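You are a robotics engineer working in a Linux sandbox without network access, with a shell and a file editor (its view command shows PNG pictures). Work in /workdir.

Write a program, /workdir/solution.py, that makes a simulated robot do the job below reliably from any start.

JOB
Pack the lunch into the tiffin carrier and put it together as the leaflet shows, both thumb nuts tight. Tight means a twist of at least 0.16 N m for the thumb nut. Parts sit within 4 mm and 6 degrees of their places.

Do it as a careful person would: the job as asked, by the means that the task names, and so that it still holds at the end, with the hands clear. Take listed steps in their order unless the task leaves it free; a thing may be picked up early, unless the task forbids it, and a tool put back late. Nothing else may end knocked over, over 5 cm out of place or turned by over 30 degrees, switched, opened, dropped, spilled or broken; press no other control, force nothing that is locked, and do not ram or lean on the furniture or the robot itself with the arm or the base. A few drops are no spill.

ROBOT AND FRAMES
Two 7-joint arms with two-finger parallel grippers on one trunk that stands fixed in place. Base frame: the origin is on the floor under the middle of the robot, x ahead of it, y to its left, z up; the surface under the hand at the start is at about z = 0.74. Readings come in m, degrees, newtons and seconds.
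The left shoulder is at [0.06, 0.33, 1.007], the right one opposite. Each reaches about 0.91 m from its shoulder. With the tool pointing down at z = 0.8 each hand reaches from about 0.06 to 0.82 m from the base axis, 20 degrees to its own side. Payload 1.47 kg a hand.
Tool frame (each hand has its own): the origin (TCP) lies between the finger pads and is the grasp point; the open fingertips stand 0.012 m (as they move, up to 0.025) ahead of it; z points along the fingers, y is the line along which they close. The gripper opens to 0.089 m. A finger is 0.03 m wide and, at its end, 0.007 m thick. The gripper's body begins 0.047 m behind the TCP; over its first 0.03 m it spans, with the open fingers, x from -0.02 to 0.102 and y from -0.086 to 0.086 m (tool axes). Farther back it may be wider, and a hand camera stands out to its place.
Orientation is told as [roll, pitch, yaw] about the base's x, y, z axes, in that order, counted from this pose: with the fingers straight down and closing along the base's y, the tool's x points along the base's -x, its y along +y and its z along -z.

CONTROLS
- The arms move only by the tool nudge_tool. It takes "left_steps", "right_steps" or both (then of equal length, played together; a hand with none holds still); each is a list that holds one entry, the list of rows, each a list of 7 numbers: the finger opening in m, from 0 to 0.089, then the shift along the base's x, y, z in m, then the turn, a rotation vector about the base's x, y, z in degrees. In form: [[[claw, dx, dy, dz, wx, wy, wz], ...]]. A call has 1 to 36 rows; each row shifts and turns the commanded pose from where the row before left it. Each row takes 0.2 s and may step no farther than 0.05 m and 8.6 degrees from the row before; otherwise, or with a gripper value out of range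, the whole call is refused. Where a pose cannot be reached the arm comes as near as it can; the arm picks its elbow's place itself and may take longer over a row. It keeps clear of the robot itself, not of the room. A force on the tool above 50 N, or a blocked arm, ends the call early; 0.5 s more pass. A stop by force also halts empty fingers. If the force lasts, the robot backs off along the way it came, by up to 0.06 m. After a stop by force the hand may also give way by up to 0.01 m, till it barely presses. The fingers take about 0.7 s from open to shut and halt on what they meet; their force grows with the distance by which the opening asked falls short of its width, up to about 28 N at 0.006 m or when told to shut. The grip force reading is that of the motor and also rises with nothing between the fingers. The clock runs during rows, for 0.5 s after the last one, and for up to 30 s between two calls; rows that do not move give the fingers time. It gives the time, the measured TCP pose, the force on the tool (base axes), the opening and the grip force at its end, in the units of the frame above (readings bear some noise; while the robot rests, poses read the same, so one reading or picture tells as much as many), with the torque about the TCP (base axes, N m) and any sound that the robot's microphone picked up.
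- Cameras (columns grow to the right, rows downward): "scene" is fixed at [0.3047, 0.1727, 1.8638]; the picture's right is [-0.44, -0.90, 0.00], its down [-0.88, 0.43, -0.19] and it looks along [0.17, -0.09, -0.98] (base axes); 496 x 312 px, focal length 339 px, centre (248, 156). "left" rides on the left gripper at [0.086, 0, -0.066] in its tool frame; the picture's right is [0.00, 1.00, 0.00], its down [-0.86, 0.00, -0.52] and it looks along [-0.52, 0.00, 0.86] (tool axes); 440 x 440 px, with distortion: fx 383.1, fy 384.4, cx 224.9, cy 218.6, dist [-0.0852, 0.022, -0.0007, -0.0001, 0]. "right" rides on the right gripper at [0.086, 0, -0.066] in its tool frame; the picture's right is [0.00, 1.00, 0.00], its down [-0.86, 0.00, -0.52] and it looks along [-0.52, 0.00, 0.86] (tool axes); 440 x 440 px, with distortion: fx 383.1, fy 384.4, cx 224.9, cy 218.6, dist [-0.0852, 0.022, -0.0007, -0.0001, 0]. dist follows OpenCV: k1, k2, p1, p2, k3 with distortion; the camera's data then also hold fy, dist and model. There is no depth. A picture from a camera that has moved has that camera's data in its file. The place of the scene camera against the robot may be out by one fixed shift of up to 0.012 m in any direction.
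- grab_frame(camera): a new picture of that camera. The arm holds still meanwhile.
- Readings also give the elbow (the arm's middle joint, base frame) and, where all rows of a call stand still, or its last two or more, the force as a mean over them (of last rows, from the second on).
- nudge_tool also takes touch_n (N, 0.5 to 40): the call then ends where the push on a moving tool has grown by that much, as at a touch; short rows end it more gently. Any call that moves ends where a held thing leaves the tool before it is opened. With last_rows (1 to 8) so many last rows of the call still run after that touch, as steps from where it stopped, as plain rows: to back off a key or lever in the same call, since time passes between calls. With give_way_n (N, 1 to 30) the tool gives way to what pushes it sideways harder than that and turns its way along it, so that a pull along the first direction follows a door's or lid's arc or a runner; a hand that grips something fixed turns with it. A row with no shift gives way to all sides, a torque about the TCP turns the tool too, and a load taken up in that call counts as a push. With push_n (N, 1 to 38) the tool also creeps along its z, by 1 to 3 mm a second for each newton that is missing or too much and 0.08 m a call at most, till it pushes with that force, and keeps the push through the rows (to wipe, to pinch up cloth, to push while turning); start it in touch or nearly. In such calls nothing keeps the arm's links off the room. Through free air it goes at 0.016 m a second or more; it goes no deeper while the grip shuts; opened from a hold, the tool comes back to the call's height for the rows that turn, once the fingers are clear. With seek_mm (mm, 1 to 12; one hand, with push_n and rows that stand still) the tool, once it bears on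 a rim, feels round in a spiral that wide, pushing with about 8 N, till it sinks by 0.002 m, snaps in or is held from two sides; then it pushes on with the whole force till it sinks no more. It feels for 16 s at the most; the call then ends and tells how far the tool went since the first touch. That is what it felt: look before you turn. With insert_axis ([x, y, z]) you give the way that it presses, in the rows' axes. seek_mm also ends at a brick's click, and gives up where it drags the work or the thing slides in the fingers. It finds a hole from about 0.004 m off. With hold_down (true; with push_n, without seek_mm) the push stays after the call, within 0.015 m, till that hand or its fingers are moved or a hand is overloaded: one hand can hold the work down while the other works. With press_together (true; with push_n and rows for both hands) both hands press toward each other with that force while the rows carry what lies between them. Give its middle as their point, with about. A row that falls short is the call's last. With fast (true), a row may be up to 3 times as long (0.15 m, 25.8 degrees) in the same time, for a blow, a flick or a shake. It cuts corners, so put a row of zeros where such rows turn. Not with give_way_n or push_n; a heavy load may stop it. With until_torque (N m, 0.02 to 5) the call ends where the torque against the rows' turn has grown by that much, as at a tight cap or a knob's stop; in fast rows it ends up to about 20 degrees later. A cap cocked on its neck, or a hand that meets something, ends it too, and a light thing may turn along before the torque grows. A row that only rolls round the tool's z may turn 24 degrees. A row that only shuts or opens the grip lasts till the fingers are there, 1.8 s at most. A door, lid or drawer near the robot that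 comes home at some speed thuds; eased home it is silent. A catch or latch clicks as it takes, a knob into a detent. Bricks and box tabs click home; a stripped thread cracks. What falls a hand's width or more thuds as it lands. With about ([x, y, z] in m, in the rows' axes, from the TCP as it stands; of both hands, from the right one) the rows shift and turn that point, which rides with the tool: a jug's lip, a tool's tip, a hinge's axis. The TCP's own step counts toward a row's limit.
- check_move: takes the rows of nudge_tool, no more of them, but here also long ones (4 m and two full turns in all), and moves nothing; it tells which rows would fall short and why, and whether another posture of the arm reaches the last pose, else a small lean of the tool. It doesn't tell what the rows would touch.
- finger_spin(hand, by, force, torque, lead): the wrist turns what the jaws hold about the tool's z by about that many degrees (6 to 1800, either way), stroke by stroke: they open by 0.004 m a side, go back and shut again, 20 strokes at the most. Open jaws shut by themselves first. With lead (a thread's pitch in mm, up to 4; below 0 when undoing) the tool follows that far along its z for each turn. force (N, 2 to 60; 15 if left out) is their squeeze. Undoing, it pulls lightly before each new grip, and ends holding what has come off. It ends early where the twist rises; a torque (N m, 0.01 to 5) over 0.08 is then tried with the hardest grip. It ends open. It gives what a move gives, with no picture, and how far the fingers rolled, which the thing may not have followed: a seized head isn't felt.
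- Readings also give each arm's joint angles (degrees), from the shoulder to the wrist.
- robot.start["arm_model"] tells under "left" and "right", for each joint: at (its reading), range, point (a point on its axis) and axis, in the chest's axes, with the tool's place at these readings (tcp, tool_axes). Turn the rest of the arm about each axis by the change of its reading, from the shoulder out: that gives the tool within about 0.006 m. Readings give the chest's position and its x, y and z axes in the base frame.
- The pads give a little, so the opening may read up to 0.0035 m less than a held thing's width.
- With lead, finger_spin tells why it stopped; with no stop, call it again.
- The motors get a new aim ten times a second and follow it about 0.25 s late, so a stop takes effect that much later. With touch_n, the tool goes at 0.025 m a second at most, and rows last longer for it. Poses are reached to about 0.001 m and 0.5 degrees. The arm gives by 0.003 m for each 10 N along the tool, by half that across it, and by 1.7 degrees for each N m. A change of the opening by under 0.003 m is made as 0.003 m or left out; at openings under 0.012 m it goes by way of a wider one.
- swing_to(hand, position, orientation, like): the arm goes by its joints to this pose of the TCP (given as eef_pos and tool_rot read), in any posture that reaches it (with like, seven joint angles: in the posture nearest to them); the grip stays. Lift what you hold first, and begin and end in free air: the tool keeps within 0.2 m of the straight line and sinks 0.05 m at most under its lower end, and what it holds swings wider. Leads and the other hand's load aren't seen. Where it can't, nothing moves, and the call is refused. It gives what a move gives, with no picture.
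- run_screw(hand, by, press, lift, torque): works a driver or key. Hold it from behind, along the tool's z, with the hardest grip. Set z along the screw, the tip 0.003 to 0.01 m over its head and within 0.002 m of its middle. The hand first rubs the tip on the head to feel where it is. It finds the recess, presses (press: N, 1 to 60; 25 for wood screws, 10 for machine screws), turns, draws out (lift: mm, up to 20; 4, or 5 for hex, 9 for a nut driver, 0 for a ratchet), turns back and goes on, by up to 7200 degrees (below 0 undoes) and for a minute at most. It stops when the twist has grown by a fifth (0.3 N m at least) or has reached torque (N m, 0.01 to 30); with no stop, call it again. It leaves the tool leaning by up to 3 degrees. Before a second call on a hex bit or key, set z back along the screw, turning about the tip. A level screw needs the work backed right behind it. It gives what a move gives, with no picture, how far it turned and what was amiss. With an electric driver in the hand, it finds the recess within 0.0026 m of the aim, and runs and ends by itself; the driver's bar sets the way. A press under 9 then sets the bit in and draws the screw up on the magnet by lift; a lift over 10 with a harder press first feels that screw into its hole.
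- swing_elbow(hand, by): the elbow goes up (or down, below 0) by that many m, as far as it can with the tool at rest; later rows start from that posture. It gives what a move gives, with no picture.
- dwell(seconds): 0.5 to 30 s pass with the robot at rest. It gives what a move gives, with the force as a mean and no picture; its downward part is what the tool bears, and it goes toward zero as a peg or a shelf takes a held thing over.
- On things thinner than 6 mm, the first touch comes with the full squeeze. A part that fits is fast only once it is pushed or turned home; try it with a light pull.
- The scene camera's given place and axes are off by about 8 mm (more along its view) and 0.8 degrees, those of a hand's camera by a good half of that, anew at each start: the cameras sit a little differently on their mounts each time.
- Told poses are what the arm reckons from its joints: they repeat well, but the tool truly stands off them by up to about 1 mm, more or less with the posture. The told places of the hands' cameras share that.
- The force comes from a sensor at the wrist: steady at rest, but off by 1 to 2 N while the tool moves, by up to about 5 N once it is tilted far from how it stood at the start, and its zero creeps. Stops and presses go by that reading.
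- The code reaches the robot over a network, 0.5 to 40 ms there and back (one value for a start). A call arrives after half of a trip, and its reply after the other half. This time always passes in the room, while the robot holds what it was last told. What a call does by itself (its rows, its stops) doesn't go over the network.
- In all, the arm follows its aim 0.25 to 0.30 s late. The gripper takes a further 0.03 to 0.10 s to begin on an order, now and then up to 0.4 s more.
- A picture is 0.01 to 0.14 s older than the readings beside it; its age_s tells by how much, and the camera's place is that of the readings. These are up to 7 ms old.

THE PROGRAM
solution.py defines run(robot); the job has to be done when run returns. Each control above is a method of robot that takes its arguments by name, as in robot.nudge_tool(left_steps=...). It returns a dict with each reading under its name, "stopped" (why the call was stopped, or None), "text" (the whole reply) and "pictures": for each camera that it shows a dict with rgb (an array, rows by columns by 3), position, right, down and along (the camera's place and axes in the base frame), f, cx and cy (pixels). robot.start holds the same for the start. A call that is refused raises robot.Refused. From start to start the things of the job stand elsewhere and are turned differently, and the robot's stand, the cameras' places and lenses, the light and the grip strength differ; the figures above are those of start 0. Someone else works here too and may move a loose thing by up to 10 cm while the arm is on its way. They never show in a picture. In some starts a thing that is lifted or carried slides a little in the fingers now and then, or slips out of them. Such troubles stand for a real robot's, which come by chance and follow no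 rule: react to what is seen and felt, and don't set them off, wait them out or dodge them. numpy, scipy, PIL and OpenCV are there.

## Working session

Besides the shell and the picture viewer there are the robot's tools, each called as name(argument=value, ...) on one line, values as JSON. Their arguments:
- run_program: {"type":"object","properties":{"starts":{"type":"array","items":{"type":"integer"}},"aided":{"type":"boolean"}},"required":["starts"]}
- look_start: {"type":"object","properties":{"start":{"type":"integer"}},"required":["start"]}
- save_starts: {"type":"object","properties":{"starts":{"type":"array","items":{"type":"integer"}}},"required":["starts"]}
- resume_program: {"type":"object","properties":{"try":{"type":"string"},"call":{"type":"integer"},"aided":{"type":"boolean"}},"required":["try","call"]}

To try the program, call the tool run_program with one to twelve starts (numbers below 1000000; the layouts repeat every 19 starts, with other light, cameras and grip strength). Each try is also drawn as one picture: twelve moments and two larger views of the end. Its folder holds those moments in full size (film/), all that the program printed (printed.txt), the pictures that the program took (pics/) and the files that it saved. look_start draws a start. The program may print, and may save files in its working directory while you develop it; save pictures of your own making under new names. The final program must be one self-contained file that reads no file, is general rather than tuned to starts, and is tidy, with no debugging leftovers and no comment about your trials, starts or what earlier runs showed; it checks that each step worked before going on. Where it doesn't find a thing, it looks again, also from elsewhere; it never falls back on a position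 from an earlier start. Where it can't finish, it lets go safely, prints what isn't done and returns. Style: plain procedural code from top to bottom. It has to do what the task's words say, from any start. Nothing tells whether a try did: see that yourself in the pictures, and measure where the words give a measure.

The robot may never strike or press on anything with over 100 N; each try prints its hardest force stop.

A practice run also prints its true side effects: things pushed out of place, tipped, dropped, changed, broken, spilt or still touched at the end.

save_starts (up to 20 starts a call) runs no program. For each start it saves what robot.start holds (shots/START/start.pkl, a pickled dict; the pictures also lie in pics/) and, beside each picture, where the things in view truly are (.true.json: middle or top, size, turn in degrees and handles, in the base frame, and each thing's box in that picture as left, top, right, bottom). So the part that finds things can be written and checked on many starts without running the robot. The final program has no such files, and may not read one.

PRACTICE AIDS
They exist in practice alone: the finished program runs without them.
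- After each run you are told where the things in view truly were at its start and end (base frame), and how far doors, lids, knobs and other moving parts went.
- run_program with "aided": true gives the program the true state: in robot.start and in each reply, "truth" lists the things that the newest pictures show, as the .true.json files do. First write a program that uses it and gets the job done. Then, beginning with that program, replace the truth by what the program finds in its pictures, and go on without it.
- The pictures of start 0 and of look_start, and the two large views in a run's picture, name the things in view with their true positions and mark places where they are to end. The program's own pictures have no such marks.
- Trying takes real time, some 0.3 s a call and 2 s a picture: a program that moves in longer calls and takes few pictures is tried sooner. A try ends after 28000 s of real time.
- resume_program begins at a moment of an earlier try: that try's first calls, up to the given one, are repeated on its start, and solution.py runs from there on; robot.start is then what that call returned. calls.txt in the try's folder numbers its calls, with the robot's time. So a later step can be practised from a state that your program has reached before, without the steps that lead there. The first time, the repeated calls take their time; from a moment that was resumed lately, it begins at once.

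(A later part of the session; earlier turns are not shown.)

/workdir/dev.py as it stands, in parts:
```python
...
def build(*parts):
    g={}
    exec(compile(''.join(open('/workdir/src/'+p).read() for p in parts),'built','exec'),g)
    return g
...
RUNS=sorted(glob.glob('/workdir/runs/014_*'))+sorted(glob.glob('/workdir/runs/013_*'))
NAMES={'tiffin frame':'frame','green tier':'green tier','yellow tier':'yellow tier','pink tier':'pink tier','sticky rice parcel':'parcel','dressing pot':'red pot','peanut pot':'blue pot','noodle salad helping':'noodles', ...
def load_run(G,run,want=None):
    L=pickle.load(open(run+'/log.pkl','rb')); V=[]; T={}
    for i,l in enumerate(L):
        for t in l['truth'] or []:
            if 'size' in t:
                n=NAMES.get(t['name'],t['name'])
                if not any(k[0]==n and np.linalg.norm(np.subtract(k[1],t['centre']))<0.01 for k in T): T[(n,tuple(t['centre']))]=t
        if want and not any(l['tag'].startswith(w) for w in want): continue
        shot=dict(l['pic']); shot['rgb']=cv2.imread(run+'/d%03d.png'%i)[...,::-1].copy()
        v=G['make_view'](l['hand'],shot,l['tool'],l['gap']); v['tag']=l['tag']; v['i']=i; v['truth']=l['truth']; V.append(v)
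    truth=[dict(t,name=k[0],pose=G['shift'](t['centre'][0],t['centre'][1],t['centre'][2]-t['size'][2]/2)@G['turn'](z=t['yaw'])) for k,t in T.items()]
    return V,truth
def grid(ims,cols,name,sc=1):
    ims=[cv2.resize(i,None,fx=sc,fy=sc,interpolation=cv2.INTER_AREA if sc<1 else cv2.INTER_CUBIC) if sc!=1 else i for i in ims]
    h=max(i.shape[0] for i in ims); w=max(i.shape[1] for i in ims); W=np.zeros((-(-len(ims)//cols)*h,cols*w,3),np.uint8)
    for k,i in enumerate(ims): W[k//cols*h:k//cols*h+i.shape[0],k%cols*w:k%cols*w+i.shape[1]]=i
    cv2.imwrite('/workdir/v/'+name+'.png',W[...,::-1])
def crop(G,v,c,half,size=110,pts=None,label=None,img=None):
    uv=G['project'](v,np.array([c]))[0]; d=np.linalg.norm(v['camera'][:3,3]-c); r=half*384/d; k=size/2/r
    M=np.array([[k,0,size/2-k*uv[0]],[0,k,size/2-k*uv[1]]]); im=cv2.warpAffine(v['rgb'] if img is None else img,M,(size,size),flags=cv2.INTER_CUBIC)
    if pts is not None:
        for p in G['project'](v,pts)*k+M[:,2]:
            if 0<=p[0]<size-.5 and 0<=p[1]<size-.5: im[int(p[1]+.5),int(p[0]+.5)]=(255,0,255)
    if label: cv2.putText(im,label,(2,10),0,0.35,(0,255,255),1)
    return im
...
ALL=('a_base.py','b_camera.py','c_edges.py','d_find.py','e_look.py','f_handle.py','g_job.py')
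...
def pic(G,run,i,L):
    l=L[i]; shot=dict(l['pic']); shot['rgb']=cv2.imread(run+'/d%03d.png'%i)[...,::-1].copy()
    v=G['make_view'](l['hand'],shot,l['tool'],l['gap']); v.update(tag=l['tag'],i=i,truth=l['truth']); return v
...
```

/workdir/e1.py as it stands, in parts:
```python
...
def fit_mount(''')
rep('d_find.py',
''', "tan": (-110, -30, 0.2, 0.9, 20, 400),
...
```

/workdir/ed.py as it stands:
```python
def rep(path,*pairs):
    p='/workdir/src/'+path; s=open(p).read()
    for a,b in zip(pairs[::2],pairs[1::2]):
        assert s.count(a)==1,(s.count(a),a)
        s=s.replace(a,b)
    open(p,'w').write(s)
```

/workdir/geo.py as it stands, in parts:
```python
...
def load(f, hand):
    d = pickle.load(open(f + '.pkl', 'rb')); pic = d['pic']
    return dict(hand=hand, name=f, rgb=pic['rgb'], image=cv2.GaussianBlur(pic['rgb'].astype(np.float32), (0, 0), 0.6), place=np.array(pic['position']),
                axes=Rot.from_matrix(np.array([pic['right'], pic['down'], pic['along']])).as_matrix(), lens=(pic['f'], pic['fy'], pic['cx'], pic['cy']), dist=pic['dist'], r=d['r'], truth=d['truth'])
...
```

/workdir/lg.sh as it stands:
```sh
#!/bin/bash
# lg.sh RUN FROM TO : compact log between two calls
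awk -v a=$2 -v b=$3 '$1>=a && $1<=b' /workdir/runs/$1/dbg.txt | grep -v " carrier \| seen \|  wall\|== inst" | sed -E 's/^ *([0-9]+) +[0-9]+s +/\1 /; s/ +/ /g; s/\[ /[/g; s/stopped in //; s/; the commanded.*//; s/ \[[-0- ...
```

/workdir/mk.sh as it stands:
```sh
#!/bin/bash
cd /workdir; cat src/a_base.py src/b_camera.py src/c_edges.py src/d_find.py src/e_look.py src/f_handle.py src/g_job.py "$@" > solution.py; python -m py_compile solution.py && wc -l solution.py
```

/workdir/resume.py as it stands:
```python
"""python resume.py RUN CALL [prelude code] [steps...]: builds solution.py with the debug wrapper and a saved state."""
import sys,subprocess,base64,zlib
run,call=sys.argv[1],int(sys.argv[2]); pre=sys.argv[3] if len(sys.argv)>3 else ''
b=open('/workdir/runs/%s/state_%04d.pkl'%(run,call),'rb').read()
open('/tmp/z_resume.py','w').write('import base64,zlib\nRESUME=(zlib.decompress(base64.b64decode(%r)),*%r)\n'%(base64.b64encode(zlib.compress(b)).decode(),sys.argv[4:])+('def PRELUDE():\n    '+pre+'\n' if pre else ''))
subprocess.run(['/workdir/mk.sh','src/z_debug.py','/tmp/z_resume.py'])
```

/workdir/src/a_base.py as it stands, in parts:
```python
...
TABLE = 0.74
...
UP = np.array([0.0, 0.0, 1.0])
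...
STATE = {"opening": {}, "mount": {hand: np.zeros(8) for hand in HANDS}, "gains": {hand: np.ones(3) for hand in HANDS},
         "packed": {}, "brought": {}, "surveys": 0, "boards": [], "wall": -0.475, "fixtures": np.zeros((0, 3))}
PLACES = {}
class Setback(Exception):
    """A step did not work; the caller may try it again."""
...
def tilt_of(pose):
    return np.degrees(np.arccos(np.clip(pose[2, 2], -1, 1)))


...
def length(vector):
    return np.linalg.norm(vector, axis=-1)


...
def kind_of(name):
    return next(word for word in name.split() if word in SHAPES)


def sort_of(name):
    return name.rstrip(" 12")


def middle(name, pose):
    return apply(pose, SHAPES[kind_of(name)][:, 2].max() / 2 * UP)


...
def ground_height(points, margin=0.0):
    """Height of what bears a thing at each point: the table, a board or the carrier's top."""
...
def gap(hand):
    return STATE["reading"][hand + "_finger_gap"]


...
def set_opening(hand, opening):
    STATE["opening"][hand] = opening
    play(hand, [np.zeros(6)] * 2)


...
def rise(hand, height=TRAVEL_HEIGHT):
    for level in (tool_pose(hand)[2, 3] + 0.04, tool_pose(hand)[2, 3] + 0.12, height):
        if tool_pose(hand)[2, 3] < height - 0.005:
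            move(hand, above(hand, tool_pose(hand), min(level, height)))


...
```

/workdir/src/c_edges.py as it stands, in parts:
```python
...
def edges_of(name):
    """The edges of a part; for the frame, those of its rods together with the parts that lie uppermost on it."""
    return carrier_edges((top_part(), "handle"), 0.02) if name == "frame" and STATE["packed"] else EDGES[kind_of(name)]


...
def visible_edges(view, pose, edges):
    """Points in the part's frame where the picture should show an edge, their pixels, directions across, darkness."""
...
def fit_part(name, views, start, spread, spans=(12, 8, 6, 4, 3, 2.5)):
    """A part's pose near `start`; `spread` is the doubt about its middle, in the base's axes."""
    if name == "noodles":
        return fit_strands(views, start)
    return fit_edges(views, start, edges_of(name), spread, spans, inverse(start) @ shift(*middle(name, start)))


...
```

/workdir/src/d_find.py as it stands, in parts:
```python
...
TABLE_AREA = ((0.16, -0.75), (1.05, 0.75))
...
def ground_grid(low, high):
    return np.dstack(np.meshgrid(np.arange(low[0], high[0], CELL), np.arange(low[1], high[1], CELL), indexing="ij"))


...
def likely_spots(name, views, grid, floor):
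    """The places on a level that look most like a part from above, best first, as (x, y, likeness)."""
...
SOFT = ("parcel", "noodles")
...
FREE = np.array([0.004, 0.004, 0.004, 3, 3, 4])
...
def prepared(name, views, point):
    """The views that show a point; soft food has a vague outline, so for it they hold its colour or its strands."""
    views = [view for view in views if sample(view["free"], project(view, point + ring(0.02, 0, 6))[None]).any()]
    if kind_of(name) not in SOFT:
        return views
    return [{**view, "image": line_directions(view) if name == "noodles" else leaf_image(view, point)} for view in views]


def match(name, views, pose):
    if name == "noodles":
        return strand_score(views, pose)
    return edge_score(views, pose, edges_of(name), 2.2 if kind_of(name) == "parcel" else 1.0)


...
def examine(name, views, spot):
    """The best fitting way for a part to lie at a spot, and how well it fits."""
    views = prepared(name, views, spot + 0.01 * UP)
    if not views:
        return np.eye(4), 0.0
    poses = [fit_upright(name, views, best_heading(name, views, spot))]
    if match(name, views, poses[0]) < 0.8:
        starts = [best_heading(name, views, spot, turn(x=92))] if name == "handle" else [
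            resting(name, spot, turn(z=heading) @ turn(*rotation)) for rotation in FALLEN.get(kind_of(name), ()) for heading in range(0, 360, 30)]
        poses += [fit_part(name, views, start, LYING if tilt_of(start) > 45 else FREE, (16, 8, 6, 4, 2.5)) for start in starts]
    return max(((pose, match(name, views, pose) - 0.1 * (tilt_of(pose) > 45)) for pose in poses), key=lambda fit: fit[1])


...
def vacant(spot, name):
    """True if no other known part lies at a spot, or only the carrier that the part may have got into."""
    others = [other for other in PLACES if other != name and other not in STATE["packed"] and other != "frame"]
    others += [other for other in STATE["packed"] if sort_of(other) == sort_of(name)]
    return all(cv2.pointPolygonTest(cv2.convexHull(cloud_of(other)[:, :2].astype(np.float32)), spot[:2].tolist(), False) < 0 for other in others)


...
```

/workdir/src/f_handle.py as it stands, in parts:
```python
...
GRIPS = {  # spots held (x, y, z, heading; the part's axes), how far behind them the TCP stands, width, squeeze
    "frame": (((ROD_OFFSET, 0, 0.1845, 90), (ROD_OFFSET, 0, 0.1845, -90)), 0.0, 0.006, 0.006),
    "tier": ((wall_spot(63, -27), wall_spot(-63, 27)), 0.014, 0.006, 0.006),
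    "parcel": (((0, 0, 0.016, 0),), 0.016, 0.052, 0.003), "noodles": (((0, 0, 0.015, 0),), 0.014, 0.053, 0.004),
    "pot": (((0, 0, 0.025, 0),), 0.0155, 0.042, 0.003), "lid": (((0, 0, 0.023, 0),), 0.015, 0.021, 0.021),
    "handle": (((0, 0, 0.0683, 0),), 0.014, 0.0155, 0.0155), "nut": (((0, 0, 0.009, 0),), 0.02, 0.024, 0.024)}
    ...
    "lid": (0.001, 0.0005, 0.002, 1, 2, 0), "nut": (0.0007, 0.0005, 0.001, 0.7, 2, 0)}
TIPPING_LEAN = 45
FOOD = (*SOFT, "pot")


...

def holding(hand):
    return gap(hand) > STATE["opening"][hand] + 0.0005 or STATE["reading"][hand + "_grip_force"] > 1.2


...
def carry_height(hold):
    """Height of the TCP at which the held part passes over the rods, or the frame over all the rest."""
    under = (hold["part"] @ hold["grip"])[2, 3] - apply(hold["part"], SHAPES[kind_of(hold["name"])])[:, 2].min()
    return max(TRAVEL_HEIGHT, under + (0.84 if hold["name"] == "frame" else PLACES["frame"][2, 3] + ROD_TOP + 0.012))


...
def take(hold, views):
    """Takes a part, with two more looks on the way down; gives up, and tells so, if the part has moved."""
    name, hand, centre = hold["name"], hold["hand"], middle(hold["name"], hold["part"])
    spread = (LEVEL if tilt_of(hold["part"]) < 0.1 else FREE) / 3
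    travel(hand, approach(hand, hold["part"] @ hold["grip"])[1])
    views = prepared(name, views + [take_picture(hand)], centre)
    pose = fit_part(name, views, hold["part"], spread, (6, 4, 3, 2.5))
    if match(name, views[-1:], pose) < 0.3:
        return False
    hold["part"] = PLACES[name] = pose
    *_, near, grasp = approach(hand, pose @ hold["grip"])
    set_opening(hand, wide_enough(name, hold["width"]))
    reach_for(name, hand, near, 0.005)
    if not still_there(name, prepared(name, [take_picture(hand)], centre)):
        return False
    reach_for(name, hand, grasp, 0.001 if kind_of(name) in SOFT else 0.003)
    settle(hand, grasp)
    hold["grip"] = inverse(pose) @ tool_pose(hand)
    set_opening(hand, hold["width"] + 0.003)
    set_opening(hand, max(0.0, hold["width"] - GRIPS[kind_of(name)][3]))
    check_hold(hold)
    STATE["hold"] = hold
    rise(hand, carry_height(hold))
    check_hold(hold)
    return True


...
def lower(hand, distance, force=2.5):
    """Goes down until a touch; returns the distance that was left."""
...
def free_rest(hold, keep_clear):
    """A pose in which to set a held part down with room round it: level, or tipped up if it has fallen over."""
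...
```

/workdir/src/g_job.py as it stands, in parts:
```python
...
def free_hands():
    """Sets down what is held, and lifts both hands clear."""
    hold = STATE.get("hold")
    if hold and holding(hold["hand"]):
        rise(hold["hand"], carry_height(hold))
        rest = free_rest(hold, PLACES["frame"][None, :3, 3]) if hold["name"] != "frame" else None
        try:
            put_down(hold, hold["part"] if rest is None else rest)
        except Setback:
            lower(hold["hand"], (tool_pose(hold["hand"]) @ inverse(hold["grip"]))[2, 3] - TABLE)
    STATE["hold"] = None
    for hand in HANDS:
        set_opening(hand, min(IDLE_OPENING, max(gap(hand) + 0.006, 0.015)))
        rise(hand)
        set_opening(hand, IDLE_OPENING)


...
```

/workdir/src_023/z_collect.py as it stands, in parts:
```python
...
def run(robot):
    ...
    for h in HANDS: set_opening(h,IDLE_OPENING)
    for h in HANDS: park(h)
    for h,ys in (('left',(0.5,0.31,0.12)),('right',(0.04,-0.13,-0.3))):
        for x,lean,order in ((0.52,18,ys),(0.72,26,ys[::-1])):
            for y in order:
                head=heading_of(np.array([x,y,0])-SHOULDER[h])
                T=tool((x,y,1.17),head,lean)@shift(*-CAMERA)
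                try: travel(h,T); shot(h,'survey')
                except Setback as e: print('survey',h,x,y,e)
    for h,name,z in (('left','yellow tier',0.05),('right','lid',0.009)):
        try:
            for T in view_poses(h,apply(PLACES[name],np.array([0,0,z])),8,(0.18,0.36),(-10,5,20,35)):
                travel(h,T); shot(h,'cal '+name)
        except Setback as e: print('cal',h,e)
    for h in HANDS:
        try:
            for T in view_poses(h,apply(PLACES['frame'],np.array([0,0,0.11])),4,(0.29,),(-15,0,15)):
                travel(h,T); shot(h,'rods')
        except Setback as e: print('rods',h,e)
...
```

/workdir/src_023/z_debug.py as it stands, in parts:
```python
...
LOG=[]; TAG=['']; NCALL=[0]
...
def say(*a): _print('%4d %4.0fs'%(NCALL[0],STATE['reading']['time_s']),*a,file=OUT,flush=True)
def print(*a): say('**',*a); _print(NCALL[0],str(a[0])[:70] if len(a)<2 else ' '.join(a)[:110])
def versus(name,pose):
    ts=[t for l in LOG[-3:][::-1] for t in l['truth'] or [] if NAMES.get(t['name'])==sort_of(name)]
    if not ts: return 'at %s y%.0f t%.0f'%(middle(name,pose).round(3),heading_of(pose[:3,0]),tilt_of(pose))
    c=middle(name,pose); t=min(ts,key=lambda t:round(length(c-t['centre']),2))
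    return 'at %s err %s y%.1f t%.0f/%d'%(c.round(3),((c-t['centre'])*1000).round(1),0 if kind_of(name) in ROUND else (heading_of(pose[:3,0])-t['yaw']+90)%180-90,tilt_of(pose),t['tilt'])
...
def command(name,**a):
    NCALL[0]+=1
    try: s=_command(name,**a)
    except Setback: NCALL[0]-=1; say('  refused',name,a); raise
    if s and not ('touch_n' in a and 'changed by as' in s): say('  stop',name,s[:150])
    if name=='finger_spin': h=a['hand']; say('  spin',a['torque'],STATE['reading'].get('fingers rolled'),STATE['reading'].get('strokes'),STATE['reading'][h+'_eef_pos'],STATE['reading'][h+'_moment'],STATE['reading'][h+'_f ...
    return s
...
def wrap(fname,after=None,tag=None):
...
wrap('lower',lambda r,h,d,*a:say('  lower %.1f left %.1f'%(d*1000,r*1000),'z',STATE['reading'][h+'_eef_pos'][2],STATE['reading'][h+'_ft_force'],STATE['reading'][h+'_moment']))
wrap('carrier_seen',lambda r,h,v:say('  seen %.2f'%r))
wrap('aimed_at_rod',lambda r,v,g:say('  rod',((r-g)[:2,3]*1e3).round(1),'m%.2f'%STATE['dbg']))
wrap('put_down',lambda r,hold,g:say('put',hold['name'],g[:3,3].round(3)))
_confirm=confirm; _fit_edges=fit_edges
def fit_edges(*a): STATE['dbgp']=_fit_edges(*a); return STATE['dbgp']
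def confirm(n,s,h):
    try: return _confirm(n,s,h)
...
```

```bash
cd /workdir && cat > t13.py <<'EOF'
from dev import *
G=build(*ALL[:5]); globals().update({k:v for k,v in G.items() if not k.startswith('__') and k not in('grid',)})
ims=[]
for run,i,n in (('017_start4',0,'red pot'),('016_start4',0,'red pot'),('017_start6',0,'nut 2'),('016_start6',0,'nut 2'),('023_start15',123,'blue pot')):
    run='runs/'+run; L=pickle.load(open(run+'/log.pkl','rb'))
    j=next(k for k in range(i+13,len(L)) if L[k]['tag'] not in('cal','survey')); s,p=pickle.loads(L[j]['state']); STATE.update(s); PLACES.clear(); PLACES.update(p); PLACES.pop(n,0)
    V=[pic(G,run,k,L) for k in range(i,i+13)]; print(run,n,{(tuple(t['centre']),t['tilt']) for v in V for t in v['truth'] if NAMES.get(t['name'])==sort_of(n)})
    for x,y,l in [q for q in likely_spots(n,V,ground_grid(*TABLE_AREA),TABLE+.005) if vacant(q,n)][:4]:
        c=np.array([x,y,ground_height(np.array([[x,y,0]]))[0]]); P,m=examine(n,V,c); W=prepared(n,V,c+.01*UP)
        print('   ',c.round(3),'like %.2f m%.2f t%.0f'%(l,m,tilt_of(P)),len(W),[len(visible_edges(v,P,edges_of(n))[0]) for v in W])
        ims.append(crop(G,W[0],c+.01*UP,.05,120,label='%.2f %.2f'%(l,m)) if W else np.zeros((120,120,3),np.uint8))
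    while len(ims)%4: ims.append(np.zeros((120,120,3),np.uint8))
grid(ims,8,'a')
EOF
python t13.py
```

```text
runs/017_start4 red pot {((0.462, -0.209, 0.76), 82)}
    [ 0.452 -0.208  0.74 ] like 0.30 m0.59 t79 6 [137, 137, 43, 104, 137, 109]
    [0.944 0.038 0.74 ] like 0.15 m0.65 t23 1 [46]
runs/016_start4 red pot {((0.462, -0.209, 0.76), 82)}
    [ 0.452 -0.208  0.74 ] like 0.29 m0.61 t79 6 [137, 137, 44, 104, 137, 114]
runs/017_start6 nut 2 {((0.458, -0.148, 0.747), 0), ((0.477, -0.349, 0.752), 90)}
    [ 0.476 -0.348  0.74 ] like 0.81 m0.45 t97 6 [85, 85, 69, 85, 85, 44]
    [0.84  0.448 0.74 ] like 0.47 m0.41 t94 2 [86, 52]
    [0.758 0.714 0.74 ] like 0.45 m0.57 t91 1 [85]
    [0.766 0.63  0.74 ] like 0.45 m0.80 t89 1 [48]
runs/016_start6 nut 2 {((0.458, -0.148, 0.747), 0), ((0.477, -0.349, 0.752), 90)}
    [ 0.476 -0.348  0.74 ] like 0.78 m0.61 t90 6 [109, 109, 109, 109, 109, 28]
    [0.756 0.714 0.74 ] like 0.47 m0.59 t91 1 [85]
    [0.84  0.448 0.74 ] like 0.46 m0.39 t92 2 [86, 48]
    [0.806 0.712 0.74 ] like 0.44 m0.50 t0 1 [74]
runs/023_start15 blue pot {((0.005, -0.234, 0.065), 85)}
    [0.714 0.716 0.74 ] like 0.21 m0.59 t22 1 [56]
    [0.53  0.682 0.74 ] like 0.17 m0.69 t21 2 [19, 42]
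    [0.698 0.618 0.74 ] like 0.17 m0.44 t26 1 [70]
    [0.63  0.698 0.74 ] like 0.16 m0.53 t22 1 [79]
```

View /workdir/v/a.png

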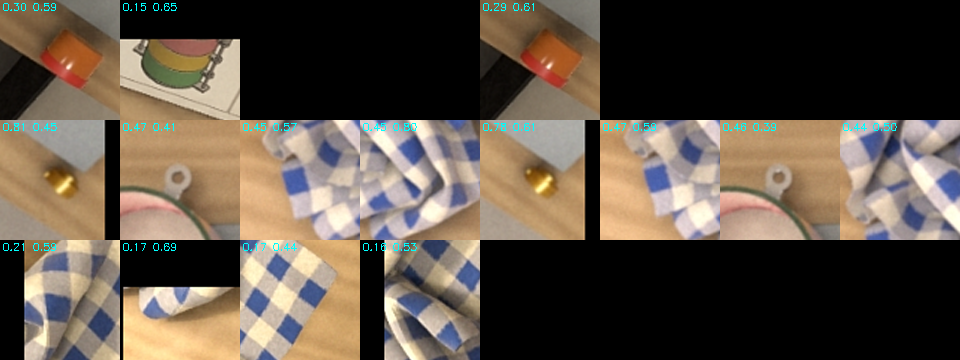

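```bash
cd /workdir && cat > e5.py <<'EOF'
from ed import rep
rep('d_find.py','''    if not views:
        return np.eye(4), 0.0''','''    if len(views) < 2:
        return np.eye(4), 0.0''')
rep('z_debug.py',"wrap('carrier_seen'","""_check_hold=check_hold
def check_hold(hold):
    try: _check_hold(hold)
    except Setback: say('  gap',gap(hold['hand']),STATE['reading'][hold['hand']+'_grip_force'],'asked',STATE['opening'][hold['hand']]); raise
_still=still_there
def still_there(n,V):
    r=_still(n,V); p=fit_part(n,V,PLACES[n],FREE/4,(8,6,4,3)) if V else PLACES[n]; v=versus(n,PLACES[n])
    say('  near',n,r,len(LOG)-1,'m%.2f'%(match(n,V,p) if V else -1),'d%.1f'%(1e3*length(middle(n,p)-middle(n,PLACES[n])))); return r
wrap('carrier_seen'""",
"""_confirm=confirm; _fit_edges=fit_edges
def fit_edges(*a): STATE['dbgp']=_fit_edges(*a); return STATE['dbgp']
""","""_confirm=confirm; _fit_packed=fit_packed
def fit_packed(*a): STATE['dbgp'],STATE['dbg']=_fit_packed(*a); return STATE['dbgp'],STATE['dbg']
STATE['dbgp']=np.eye(4)
""")
EOF
python e5.py; python resume.py 023_start11 959 "h='right'; st=lambda w:say(w,gap(h),STATE['reading'][h+'_grip_force'],STATE['reading'][h+'_eef_pos'],STATE['reading'][h+'_tool_rot'],STATE['reading'][h+'_ft_force']); st('start'); take_picture(h); set_opening(h,.049); st('49'); take_picture(h); play(h,[np.zeros(6)]*4); st('wait'); set_opening(h,.056); st('56'); set_opening(h,.048); st('48'); set_opening(h,.056); set_opening(h,.047); st('47'); set_opening(h,.064); rise(h)"; tail -2 solution.py | cut -c1-100
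```

```text
1791 solution.py
def PRELUDE():
    h='right'; st=lambda w:say(w,gap(h),STATE['reading'][h+'_grip_force'],STATE['reading'][h+'_eef_p
```

resume_program(try="023_start11", call=1071, aided=true)

```text
start 11: the program ran to its end; ended at 2473 s after 599 calls; force stops 0; side effects: none; picture: runs/028_start11/film.png
truly, at the start (base frame, m): tiffin frame middle [0.662, 0.07, 0.838], turned 7.0 degrees; green tier middle [0.491, 0.379, 0.776], turned 78.0 degrees; yellow tier middle [0.448, 0.122, 0.771], turned -95.0 degrees; pink tier middle [0.753, 0.38, 0.776], turned 64.0 degrees; sticky rice parcel middle [0.426, -0.067, 0.754], turned -126.0 degrees; dressing pot middle [0.496, -0.122, 0.765], turned 166.0 degrees; sticky rice parcel middle [0.464, -0.401, 0.764], turned 94.0 degrees; peanut pot middle [0.423, -0.308, 0.76], turned -177.0 degrees; noodle salad helping middle [0.601, -0.204, 0.765], turned -25.0 degrees; tiffin lid middle [0.6, -0.339, 0.764], turned 178.0 degrees; carrying handle middle [0.715, -0.23, 0.788], turned 90.0 degrees; thumb nut middle [0.793, -0.192, 0.747], turned -6.0 degrees; thumb nut middle [0.416, -0.216, 0.747], turned 147.0 degrees; lunch board middle [0.59, -0.26, 0.745], turned -90.0 degrees
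truly, at the end (base frame, m): tiffin frame middle [0.542, 0.001, 0.838], turned 91.0 degrees; green tier middle [0.541, 0.0, 0.771], turned 91.0 degrees; yellow tier middle [0.542, 0.001, 0.819], turned -89.0 degrees; pink tier middle [0.543, 0.002, 0.867], turned -89.0 degrees; tiffin lid middle [0.543, 0.001, 0.901], turned -151.0 degrees; carrying handle middle [0.542, 0.001, 0.921], turned 91.0 degrees; thumb nut middle [0.543, -0.076, 0.93], turned -5.0 degrees; thumb nut middle [0.541, 0.078, 0.93], turned 144.0 degrees; tier board middle [0.597, 0.327, 0.745], turned -89.0 degrees
54 Setback: the noodles is not held as it should be.
137 Setback: the noodles slipped out of the fingers.
593 The carrier is packed and both nuts are tight.
```

```bash
cd /workdir; head -9 runs/028_start11/dbg.txt | cut -c1-170; ./lg.sh 028_start11 20 700
```

```text
   0 1400s start 0.0556 0.0 [0.5998, -0.2009, 0.7791] [0.1, 8.0, 151.6] [-0.5, -0.5, 0.5]
   3 1402s 49 0.0492 1.7 [0.5997, -0.2009, 0.7792] [0.1, 8.0, 151.6] [-0.4, -0.4, 0.8]
   6 1404s wait 0.0492 1.3 [0.5997, -0.2009, 0.7792] [0.1, 8.0, 151.6] [-0.5, -0.4, 0.7]
   7 1405s 56 0.056 0.1 [0.5998, -0.2009, 0.7792] [0.1, 8.0, 151.6] [-0.4, -0.3, 0.5]
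   8 1407s 48 0.0488 2.5 [0.5998, -0.2009, 0.7793] [0.1, 8.0, 151.6] [-0.3, -0.3, 0.5]
  10 1409s 47 0.0484 3.2 [0.5998, -0.2008, 0.7795] [0.1, 8.0, 151.6] [-0.5, -0.2, 0.8]
  16 1418s == install('noodles',)
  25 1428s carrier right 5 [0.5436 0.001  0.74  ] -89.18 m0.48/0.68  [-0.4  0.   0.2] y-0.2 t0/0
  31 1436s look right noodles at [ 0.603 -0.202  0.765] err [0.8 0.3 0. ] y-1.4 t0/0
31 look right noodles at [0.603 -0.202 0.765] err [0.8 0.3 0. ] y-1.4 t0/0
39 near noodles True 8 m1.14 d1.6
53 take right noodles fit True c0.06 at [0.603 -0.202 0.765] err [0.9 -0.1 0. ] y-2.0 t0/0 gap 0.0496 0.8
54 gap 0.0492 1.2 asked 0.049
54 ** Setback: the noodles is not held as it should be.
108 confirm noodles m0.96 fit [-1. -4.3 0. ] 0 t0 seat [-4.3 2.1 0. ] y-1.1 t0/0
124 look left noodles at [0.548 -0. 0.863] err [-0.4 0.7 0. ] y2.6 t0/0
132 near noodles True 31 m1.15 d1.4
137 refused nudge_tool {'left_steps': [[[0.049, 0.0, 0.0, 0.020000000000000018, 0.0, 0.0, 0.0], [0.049, 0.0, 0.0, 0.020000000000000018, 0.0,
137 ** Setback: the noodles slipped out of the fingers.
192 confirm noodles m0.98 fit [-0.8 -2.7 0. ] 4 t0 seat [-3.2 0.9 0. ] y-4.1 t0/0
207 look right lid at [0.6 -0.338 0.764] err [0.2 0.7 0.5] y0.0 t0/0
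215 near lid True 54 m0.99 d0.4
229 take right lid fit True c0.00 at [0.6 -0.338 0.764] err [0.2 0.6 0.5] y0.0 t0/0 gap 0.0208 27.5
232 held 55 moved [-0.6 0.7 -0.9] [-0. 0.8 0. ] m0.89 [0. 0.5 -1. ] y0.0 t1/0
237 lower 27.1 left 2.2 z 0.9254
252 confirm lid m0.92 fit [0.3 -0.2 -0.3] -0 t0 seat [-0.3 0.1 0.5] y0.0 t0/0
267 look right handle at [0.715 -0.229 0.788] err [-0.2 0.8 0. ] y-0.0 t0/0
275 near handle True 65 m0.82 d0.4
289 take right handle fit True c0.12 at [0.715 -0.229 0.788] err [-0. 0.7 0. ] y-0.0 t0/0 gap 0.0156 27.7
292 held 66 moved [-0.3 0.2 -0.9] [-0.3 -0.1 -0.1] m0.91 [-0.6 -0.1 -1.3] y-0.2 t0/1
302 lower 10.5 left 0.1 z 1.0142
305 lower 50.9 left 1.8 z 0.9653
319 confirm handle m0.86 fit [0.5 -0.6 -0.2] 0 t0 seat [-0.7 -0.1 0. ] y-0.6 t0/0
334 look right nut 1 at [0.793 -0.191 0.747] err [0. 0.5 0. ] y0.0 t0/0
342 near nut 1 True 76 m0.96 d0.9
352 take right nut 1 move True c0.56 at [0.793 -0.191 0.747] err [0.1 0.7 0. ] y0.0 t0/0 gap 0.0236 27.8
356 held 77 moved [-0.2 0.4 -1.1] [0.1 -0.7 0. ] m0.91 [-0.6 0.1 -0.8] y0.0 t1/0
366 lower 28.0 left 1.8 z 0.7791
373 put nut 1 [0.56 -0.19 0.75]
388 look right nut 1 at [0.561 -0.19 0.757] err [-0.5 -0.2 0. ] y0.0 t0/0
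396 near nut 1 True 84 m0.96 d0.7
408 take right nut 1 fit True c0.00 at [0.561 -0.19 0.757] err [-0.5 -0.2 0. ] y0.0 t0/0 gap 0.0236 28.0
411 held 85 moved [0.8 -0.5 0.6] [-0.1 -1.4 -0. ] m0.96 [0.4 0.2 0.5] y0.0 t1/0
411 rod [2.1 0.5] m0.71
421 lower 10.5 left -0.2 z 0.9593
422 lower 4.9 left 3.0 z 0.9574
432 spin 0.06 1060.0 7 [0.5446, -0.0776, 0.9556]
433 spin 0.06 900.0 6 [0.5438, -0.0784, 0.9529]
434 stop finger_spin the twist at the wrist rose to the torque asked for
434 spin 0.06 223.0 4 [0.5434, -0.0777, 0.9527]
449 confirm nut 1 m0.93 fit [0. 0.1 -0.1] -0 t1 seat [0.2 0.1 0. ] y0.0 t0/0
464 look right nut 2 at [0.416 -0.215 0.747] err [-0.1 0.6 0. ] y0.0 t0/0
472 near nut 2 True 95 m0.97 d0.7
482 take right nut 2 fit True c0.00 at [0.416 -0.216 0.747] err [-0. 0.3 0. ] y0.0 t0/0 gap 0.0236 28.0
485 held 96 moved [0.9 0.5 0.4] [-0.1 -1.1 -0. ] m0.88 [0.4 0.9 0.1] y0.0 t1/1
485 rod [-0.4 0.3] m0.74
489 lower 10.5 left -0.2 z 0.9598
490 lower 5.0 left 3.5 z 0.9583
500 spin 0.06 1060.0 7 [0.5413, 0.0762, 0.9561]
501 spin 0.06 890.0 6 [0.5407, 0.0765, 0.9533]
502 stop finger_spin the twist at the wrist rose to the torque asked for
502 spin 0.06 183.0 4 [0.541, 0.0772, 0.9523]
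515 confirm nut 2 m0.91 fit [-0.1 -0.2 -0.3] -1 t0 seat [0. 0.3 0. ] y0.0 t0/0
515 == tighten('nut 1',)
535 stop finger_spin the twist at the wrist rose to the torque asked for
535 spin 0.21 47.0 2 [0.5438, -0.0764, 0.9522]
539 == tighten('nut 2',)
562 stop finger_spin the twist at the wrist rose to the torque asked for
562 spin 0.21 10.0 2 [0.5404, 0.0783, 0.9514]
566 == tighten('nut 1',)
589 stop finger_spin the twist at the wrist rose to the torque asked for
589 spin 0.21 1.0 2 [0.5428, -0.0762, 0.9529]
598 == end 2086 s real, 41 s cpu
```

```bash
cd /workdir
cat > e6.py <<'EOF'
from ed import rep
rep('f_handle.py','''def check_hold(hold):
    if not holding(hold["hand"]) or abs(gap(hold["hand"]) - hold["width"] + 0.001) > 0.004:
        raise Setback(f"the {hold['name']} is not held as it should be")
''','''def check_hold(hold):
    hand = hold["hand"]
    between = gap(hand) > STATE["opening"][hand] + 0.0005 or grip_force(hand) > 1.2
    if not between or not -0.005 - 0.003 * (kind_of(hold["name"]) in SOFT) < gap(hand) - hold["width"] < 0.003:
        raise Setback(f"the {hold['name']} is not held as it should be")


def shut_on(hold):
    """Shuts the fingers on a part; on soft food a little farther each time, until the grip is just firm."""
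    hand, kind = hold["hand"], kind_of(hold["name"])
    opening = max(0.0, hold["width"] - GRIPS[kind][3])
    set_opening(hand, hold["width"] + 0.003)
    set_opening(hand, opening)
    for _ in range(3 * (kind in SOFT)):
        if grip_force(hand) > SOFT_GRIP - 1.2:
            break
        opening -= (SOFT_GRIP - grip_force(hand)) / 2400
        set_opening(hand, opening + 0.006)
        set_opening(hand, opening)
    check_hold(hold)
''','''def holding(hand):
    return gap(hand) > STATE["opening"][hand] + 0.0005 or STATE["reading"][hand + "_grip_force"] > 1.2
''','''def grip_force(hand):
    return STATE["reading"][hand + "_grip_force"]
''','''    set_opening(hand, hold["width"] + 0.003)
    set_opening(hand, max(0.0, hold["width"] - GRIPS[kind_of(name)][3]))
    check_hold(hold)
''','''    shut_on(hold)
''','TIPPING_LEAN = 45\n','TIPPING_LEAN = 45\nSOFT_GRIP = 4.5  # N\n')
rep('g_job.py','''    if hold and holding(hold["hand"]):
        rise(hold["hand"], carry_height(hold))
        rest = free_rest(hold, PLACES["frame"][None, :3, 3]) if hold["name"] != "frame" else None
        try:
''','''    if hold:
        rest = free_rest(hold, PLACES["frame"][None, :3, 3]) if hold["name"] != "frame" else None
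        try:
''','''        except Setback:
            lower(''','''        except Setback:
            STATE["hold"] = None
            lower(''')
rep('z_debug.py',"except Setback: NCALL[0]-=1; say('  refused',name,a); raise","except Setback as e:\n        if 'refused' in str(e): NCALL[0]-=1; say('  refused',name,a)\n        raise")
EOF
python e6.py; grep -n "holding(" src/*.py; sed -n '/^def free_hands/,/^def take_stock/p' src/g_job.py; ./mk.sh src/z_debug.py; python -m pyflakes solution.py 2>/dev/null | head
```

```text
def free_hands():
    """Sets down what is held, and lifts both hands clear."""
    hold = STATE.get("hold")
    if hold:
        rest = free_rest(hold, PLACES["frame"][None, :3, 3]) if hold["name"] != "frame" else None
        try:
            put_down(hold, hold["part"] if rest is None else rest)
        except Setback:
            STATE["hold"] = None
            lower(hold["hand"], (tool_pose(hold["hand"]) @ inverse(hold["grip"]))[2, 3] - TABLE)
    STATE["hold"] = None
    for hand in HANDS:
        set_opening(hand, min(IDLE_OPENING, max(gap(hand) + 0.006, 0.015)))
        rise(hand)
        set_opening(hand, IDLE_OPENING)


def take_stock():
1805 solution.py
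```

run_program(starts=[2,4,5,8,9,10], aided=true)

```text
start 2: the program ran to its end; ended at 2152 s after 1341 calls; force stops 0; side effects: none; picture: runs/029_start2/film.png
truly, at the start (base frame, m): tiffin frame middle [0.525, 0.02, 0.838], turned -90.0 degrees; green tier middle [0.407, 0.385, 0.776], turned 177.0 degrees; yellow tier middle [0.402, 0.211, 0.776], turned -12.0 degrees; pink tier middle [0.582, 0.298, 0.776], turned 87.0 degrees; sticky rice parcel middle [0.348, 0.024, 0.754], turned 145.0 degrees; dressing pot middle [0.423, -0.057, 0.755], turned -12.0 degrees; sticky rice parcel middle [0.321, -0.078, 0.754], turned -155.0 degrees; peanut pot middle [0.377, -0.425, 0.761], turned -178.0 degrees; noodle salad helping middle [0.47, -0.165, 0.765], turned 90.0 degrees; tiffin lid middle [0.51, -0.33, 0.764], turned 90.0 degrees; carrying handle middle [0.615, -0.23, 0.788], turned 90.0 degrees; thumb nut middle [0.55, -0.095, 0.747], turned 106.0 degrees; thumb nut middle [0.467, -0.43, 0.747], turned -23.0 degrees; lunch board middle [0.49, -0.26, 0.745], turned -90.0 degrees; tier board middle [0.483, 0.303, 0.745], turned -93.0 degrees; tiffin leaflet middle [0.787, -0.016, 0.873], turned -92.0 degrees
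truly, at the end (base frame, m): tiffin frame middle [0.511, 0.049, 0.838], turned -74.0 degrees; green tier middle [0.511, 0.048, 0.771], turned 106.0 degrees; yellow tier middle [0.512, 0.049, 0.819], turned -74.0 degrees; pink tier middle [0.511, 0.048, 0.867], turned 106.0 degrees; tiffin lid middle [0.512, 0.049, 0.901], turned 136.0 degrees; carrying handle middle [0.512, 0.049, 0.921], turned 106.0 degrees; thumb nut middle [0.49, 0.123, 0.93], turned -130.0 degrees; thumb nut middle [0.532, -0.025, 0.93], turned 88.0 degrees; tier board middle [0.483, 0.303, 0.745], turned -93.0 degrees; lunch board middle [0.49, -0.26, 0.745], turned -90.0 degrees
1336 Not done (the nuts keep giving): tightening the nuts

start 4: the program ran to its end; ended at 2079 s after 1379 calls; force stops 0; side effects: none; picture: runs/029_start4/film.png
truly, at the start (base frame, m): tiffin frame middle [0.642, 0.112, 0.838], turned -113.0 degrees; green tier middle [0.541, 0.513, 0.776], turned -111.0 degrees; yellow tier middle [0.557, 0.33, 0.776], turned -176.0 degrees; pink tier middle [0.737, 0.346, 0.776], turned 86.0 degrees; sticky rice parcel middle [0.692, -0.049, 0.764], turned 89.0 degrees; dressing pot middle [0.462, -0.209, 0.76], turned -87.0 degrees; sticky rice parcel middle [0.486, 0.13, 0.754], turned -77.0 degrees; peanut pot middle [0.613, -0.344, 0.755], turned -136.0 degrees; noodle salad helping middle [0.62, -0.065, 0.765], turned 90.0 degrees; tiffin lid middle [0.66, -0.23, 0.764], turned 90.0 degrees; carrying handle middle [0.765, -0.13, 0.788], turned 90.0 degrees; thumb nut middle [0.83, 0.029, 0.747], turned 123.0 degrees; thumb nut middle [0.478, 0.045, 0.747], turned -87.0 degrees; tier board middle [0.632, 0.412, 0.745], turned -86.0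 degrees; lunch board middle [0.64, -0.16, 0.745], turned -90.0 degrees
truly, at the end (base frame, m): tiffin frame middle [0.541, 0.084, 0.838], turned -64.0 degrees; green tier middle [0.541, 0.083, 0.771], turned 116.0 degrees; yellow tier middle [0.541, 0.085, 0.819], turned 116.0 degrees; pink tier middle [0.541, 0.084, 0.867], turned -64.0 degrees; tiffin lid middle [0.541, 0.083, 0.901], turned 100.0 degrees; carrying handle middle [0.541, 0.084, 0.921], turned 116.0 degrees; thumb nut middle [0.507, 0.153, 0.93], turned 80.0 degrees; thumb nut middle [0.575, 0.015, 0.93], turned -117.0 degrees; tier board middle [0.632, 0.412, 0.745], turned -86.0 degrees
1374 The carrier is packed and both nuts are tight.

start 5: the program ran to its end; ended at 2361 s after 1444 calls; force stops 0; side effects: none; picture: runs/029_start5/film.png
truly, at the start (base frame, m): tiffin frame middle [0.573, 0.078, 0.838], turned -5.0 degrees; green tier middle [0.498, 0.458, 0.776], turned -6.0 degrees; yellow tier middle [0.485, 0.275, 0.776], turned 177.0 degrees; pink tier middle [0.681, 0.326, 0.776], turned 176.0 degrees; sticky rice parcel middle [0.472, -0.199, 0.764], turned 168.0 degrees; dressing pot middle [0.393, -0.315, 0.755], turned -138.0 degrees; sticky rice parcel middle [0.636, -0.04, 0.761], turned -138.0 degrees; peanut pot middle [0.461, -0.41, 0.755], turned -53.0 degrees; noodle salad helping middle [0.586, -0.13, 0.765], turned 11.0 degrees; tiffin lid middle [0.588, -0.275, 0.764], turned 91.0 degrees; carrying handle middle [0.691, -0.173, 0.788], turned 91.0 degrees; thumb nut middle [0.771, -0.142, 0.747], turned 62.0 degrees; thumb nut middle [0.747, -0.029, 0.747], turned 176.0 degrees; lunch board middle [0.566, -0.205, 0.745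], turned -89.0 degrees; tier board middle [0.617, 0.368, 0.745], turned -95.0 degrees
truly, at the end (base frame, m): tiffin frame middle [0.495, 0.052, 0.838], turned -75.0 degrees; green tier middle [0.495, 0.051, 0.771], turned -75.0 degrees; yellow tier middle [0.495, 0.053, 0.819], turned 105.0 degrees; pink tier middle [0.495, 0.052, 0.867], turned 105.0 degrees; tiffin lid middle [0.495, 0.053, 0.901], turned 136.0 degrees; carrying handle middle [0.495, 0.053, 0.921], turned 105.0 degrees; thumb nut middle [0.475, 0.126, 0.93], turned 79.0 degrees; thumb nut middle [0.514, -0.023, 0.93], turned -175.0 degrees; tier board middle [0.617, 0.368, 0.745], turned -95.0 degrees
1439 Not done (the nuts keep giving): tightening the nuts

start 8: the program ran to its end; ended at 3302 s after 2491 calls; force stops 0; side effects: none; picture: runs/029_start8/film.png
truly, at the start (base frame, m): tiffin frame middle [0.545, 0.155, 0.838], turned 16.0 degrees; green tier middle [0.422, 0.504, 0.776], turned -171.0 degrees; yellow tier middle [0.49, 0.331, 0.776], turned 10.0 degrees; pink tier middle [0.615, 0.534, 0.776], turned -168.0 degrees; sticky rice parcel middle [0.313, 0.129, 0.754], turned 21.0 degrees; dressing pot middle [0.404, -0.048, 0.765], turned -19.0 degrees; sticky rice parcel middle [0.322, -0.182, 0.759], turned 5.0 degrees; peanut pot middle [0.313, -0.032, 0.755], turned -179.0 degrees; noodle salad helping middle [0.501, 0.005, 0.765], turned 175.0 degrees; tiffin lid middle [0.51, -0.18, 0.764], turned 90.0 degrees; carrying handle middle [0.615, -0.08, 0.788], turned 90.0 degrees; thumb nut middle [0.349, 0.197, 0.747], turned -176.0 degrees; thumb nut middle [0.357, -0.286, 0.747], turned 29.0 degrees; lunch board middle [0.49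, -0.11, 0.745], turned -90.0 degrees; tier board middle [0.513, 0.439, 0.745], turned -81.0 degrees; tiffin leaflet middle [0.827, 0.162, 0.873], turned -88.0 degrees
truly, at the end (base frame, m): tiffin frame middle [0.464, 0.142, 0.838], turned 125.0 degrees; green tier middle [0.463, 0.14, 0.771], turned 125.0 degrees; yellow tier middle [0.464, 0.142, 0.819], turned -55.0 degrees; tiffin lid middle [0.463, 0.142, 0.901], turned 126.0 degrees; tier board middle [0.513, 0.439, 0.745], turned -81.0 degrees
269 Setback: there is no way to take the parcel 1.
622 Setback: the red pot does not sit at its place.
982 Setback: the right arm did not arrive: stopped (right hand): the arm w
987 Setback: the right arm did not arrive: stopped (right hand): the arm w
1164 Setback: the carrier has moved.
1614 Setback: the nut 1 does not go onto the rods.
1806 Setback: the nut 2 slipped out of the fingers.
1938 Setback: the nut 2 slipped out of the fingers.
2047 Setback: the nut did not come tight: the jaws are shut, and hold nothi
2178 Setback: the nut 2 does not sit at its place.
2253 Setback: the nut 2 is not where it was.
2323 Setback: the nut 2 is not where it was.
2399 Setback: the nut 2 is not where it was.
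2486 Setback: the nut 2 is not where it was.
2486 Not done (gave up after 8 attempts): nut 2, tightening the nuts

start 9: the program ran to its end; ended at 2164 s after 1389 calls; force stops 0; side effects: none; picture: runs/029_start9/film.png
truly, at the start (base frame, m): tiffin frame middle [0.647, 0.009, 0.838], turned 156.0 degrees; green tier middle [0.508, 0.359, 0.776], turned -167.0 degrees; yellow tier middle [0.544, 0.209, 0.776], turned -167.0 degrees; pink tier middle [0.735, 0.397, 0.776], turned -64.0 degrees; sticky rice parcel middle [0.443, -0.172, 0.764], turned -135.0 degrees; dressing pot middle [0.429, -0.305, 0.762], turned -118.0 degrees; sticky rice parcel middle [0.457, -0.398, 0.764], turned 94.0 degrees; peanut pot middle [0.44, -0.084, 0.755], turned -108.0 degrees; noodle salad helping middle [0.57, -0.185, 0.765], turned -61.0 degrees; tiffin lid middle [0.61, -0.33, 0.764], turned 90.0 degrees; carrying handle middle [0.715, -0.23, 0.788], turned 90.0 degrees; thumb nut middle [0.502, -0.257, 0.757], turned 180.0 degrees; thumb nut middle [0.464, -0.456, 0.747], turned 37.0 degrees; lunch board middle [0.59, -0.26, 0.745], turned -90.0 degrees
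truly, at the end (base frame, m): tiffin frame middle [0.525, 0.017, 0.838], turned 95.0 degrees; green tier middle [0.524, 0.016, 0.771], turned 95.0 degrees; yellow tier middle [0.526, 0.017, 0.819], turned 95.0 degrees; pink tier middle [0.525, 0.017, 0.867], turned -85.0 degrees; tiffin lid middle [0.525, 0.018, 0.901], turned 126.0 degrees; carrying handle middle [0.525, 0.017, 0.921], turned 95.0 degrees; thumb nut middle [0.518, 0.094, 0.93], turned 178.0 degrees; thumb nut middle [0.532, -0.06, 0.93], turned 57.0 degrees
1384 Not done (the nuts keep giving): tightening the nuts

start 10: the program ran to its end; ended at 1746 s after 1133 calls; force stops 0; side effects: none; picture: runs/029_start10/film.png
truly, at the start (base frame, m): tiffin frame middle [0.546, 0.118, 0.838], turned -79.0 degrees; green tier middle [0.467, 0.492, 0.776], turned 178.0 degrees; yellow tier middle [0.46, 0.338, 0.776], turned 178.0 degrees; pink tier middle [0.666, 0.464, 0.776], turned -121.0 degrees; sticky rice parcel middle [0.699, 0.056, 0.754], turned -20.0 degrees; dressing pot middle [0.373, -0.278, 0.761], turned 165.0 degrees; sticky rice parcel middle [0.421, 0.122, 0.754], turned -39.0 degrees; peanut pot middle [0.454, -0.062, 0.765], turned 73.0 degrees; noodle salad helping middle [0.522, -0.084, 0.765], turned 90.0 degrees; tiffin lid middle [0.56, -0.23, 0.764], turned 90.0 degrees; carrying handle middle [0.665, -0.13, 0.788], turned 90.0 degrees; thumb nut middle [0.371, -0.012, 0.747], turned -179.0 degrees; thumb nut middle [0.439, 0.044, 0.747], turned 165.0 degrees; tier board middle [0.544, 0.412, 0.745], turned -92.0 degrees; lunch board middle [0.54, -0.16, 0.745], turned -90.0 degrees
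truly, at the end (base frame, m): tiffin frame middle [0.559, 0.082, 0.838], turned -63.0 degrees; green tier middle [0.56, 0.084, 0.771], turned 117.0 degrees; yellow tier middle [0.559, 0.082, 0.819], turned 117.0 degrees; pink tier middle [0.559, 0.083, 0.867], turned 118.0 degrees; tiffin lid middle [0.559, 0.083, 0.901], turned 103.0 degrees; carrying handle middle [0.559, 0.083, 0.921], turned 118.0 degrees; thumb nut middle [0.595, 0.014, 0.93], turned 137.0 degrees; thumb nut middle [0.524, 0.151, 0.93], turned -77.0 degrees; tier board middle [0.544, 0.412, 0.745], turned -92.0 degrees
1128 The carrier is packed and both nuts are tight.
```

```bash
cd /workdir; for s in 2 4 5 9 10; do echo "-- $s"; awk '/== tighten/{f=1} f' runs/029_start$s/dbg.txt | grep "spin 0\|stop\|carrier" | python -c "
import sys,re
o=[]
for l in sys.stdin:
    if ' carrier ' in l and 'packed' not in l: m=re.search(r'\[([^\]]*)\] (\S+)',l); p=m[1].split(); c='(%.1f,%.1f,%.1f)'%(float(p[0])*1e3,float(p[1])*1e3,float(m[2]))
    elif 'stop' in l: st='' if 'rose to the torque asked' in l else l[30:130]
    elif 'spin 0' in l: w=l.split(); o.append('%s %s/%s %s'%(c,w[4],w[5],st))
print(' | '.join(o))"; done
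```

```text
-- 2
(512.4,48.5,-74.0) 163.0/4  | (512.8,48.6,-74.1) 11.0/2  | (512.0,48.4,-73.8) 17.0/2  | (512.3,48.7,-74.1) 21.0/2  | (511.7,48.3,-73.5) 17.0/2  | (512.2,48.8,-73.8) 21.0/2  | (511.1,48.7,-73.8) 17.0/2  | (511.5,48.8,-73.9) 21.0/2  | (510.8,48.8,-73.6) 17.0/2  | (511.4,49.1,-73.7) 21.0/2  | (510.5,48.9,-73.7) 21.0/2  | (510.9,49.4,-73.8) 22.0/2 
-- 4
(541.2,83.2,116.9) 115.0/3  | (541.2,83.3,116.8) 1.0/2  | (541.1,83.3,116.7) 11.0/2 
-- 5
(495.2,51.2,105.9) 138.0/3  | (495.4,52.1,105.9) 20.0/2  | (494.9,51.5,105.8) 401.0/8  | (495.5,52.2,105.8) 21.0/2  | (494.9,51.7,105.4) 402.0/7  | (495.9,52.5,105.2) 21.0/2  | (494.9,51.6,105.1) 22.0/2  | (495.4,52.2,105.3) 21.0/2  | (494.8,51.7,105.2) 153.0/4  | (495.2,52.2,105.3) 21.0/2  | (494.7,51.5,105.0) 253.0/6  | (495.0,52.2,104.9) 21.0/2 
-- 9
(526.9,15.7,96.1) 163.0/4  | (526.3,15.6,95.9) 31.0/2  | (526.3,16.0,95.5) 20.0/2  | (526.2,16.0,95.7) 1.0/2  | (526.3,16.2,95.3) 17.0/2  | (526.2,16.2,95.7) 1.0/2  | (526.3,16.3,95.1) 15.0/2  | (526.0,16.7,95.2) 17.0/2  | (526.0,16.8,95.0) 17.0/2  | (525.8,17.0,95.0) 17.0/2  | (525.7,17.1,94.8) 112.0/4  | (525.7,17.3,94.9) 17.0/2 
-- 10
(559.6,82.5,-61.2) 41.0/2  | (559.6,82.4,-61.4) 31.0/2  | (559.3,82.6,-61.9) 0.0/2  | (559.4,82.6,-62.0) 1.0/2 
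```

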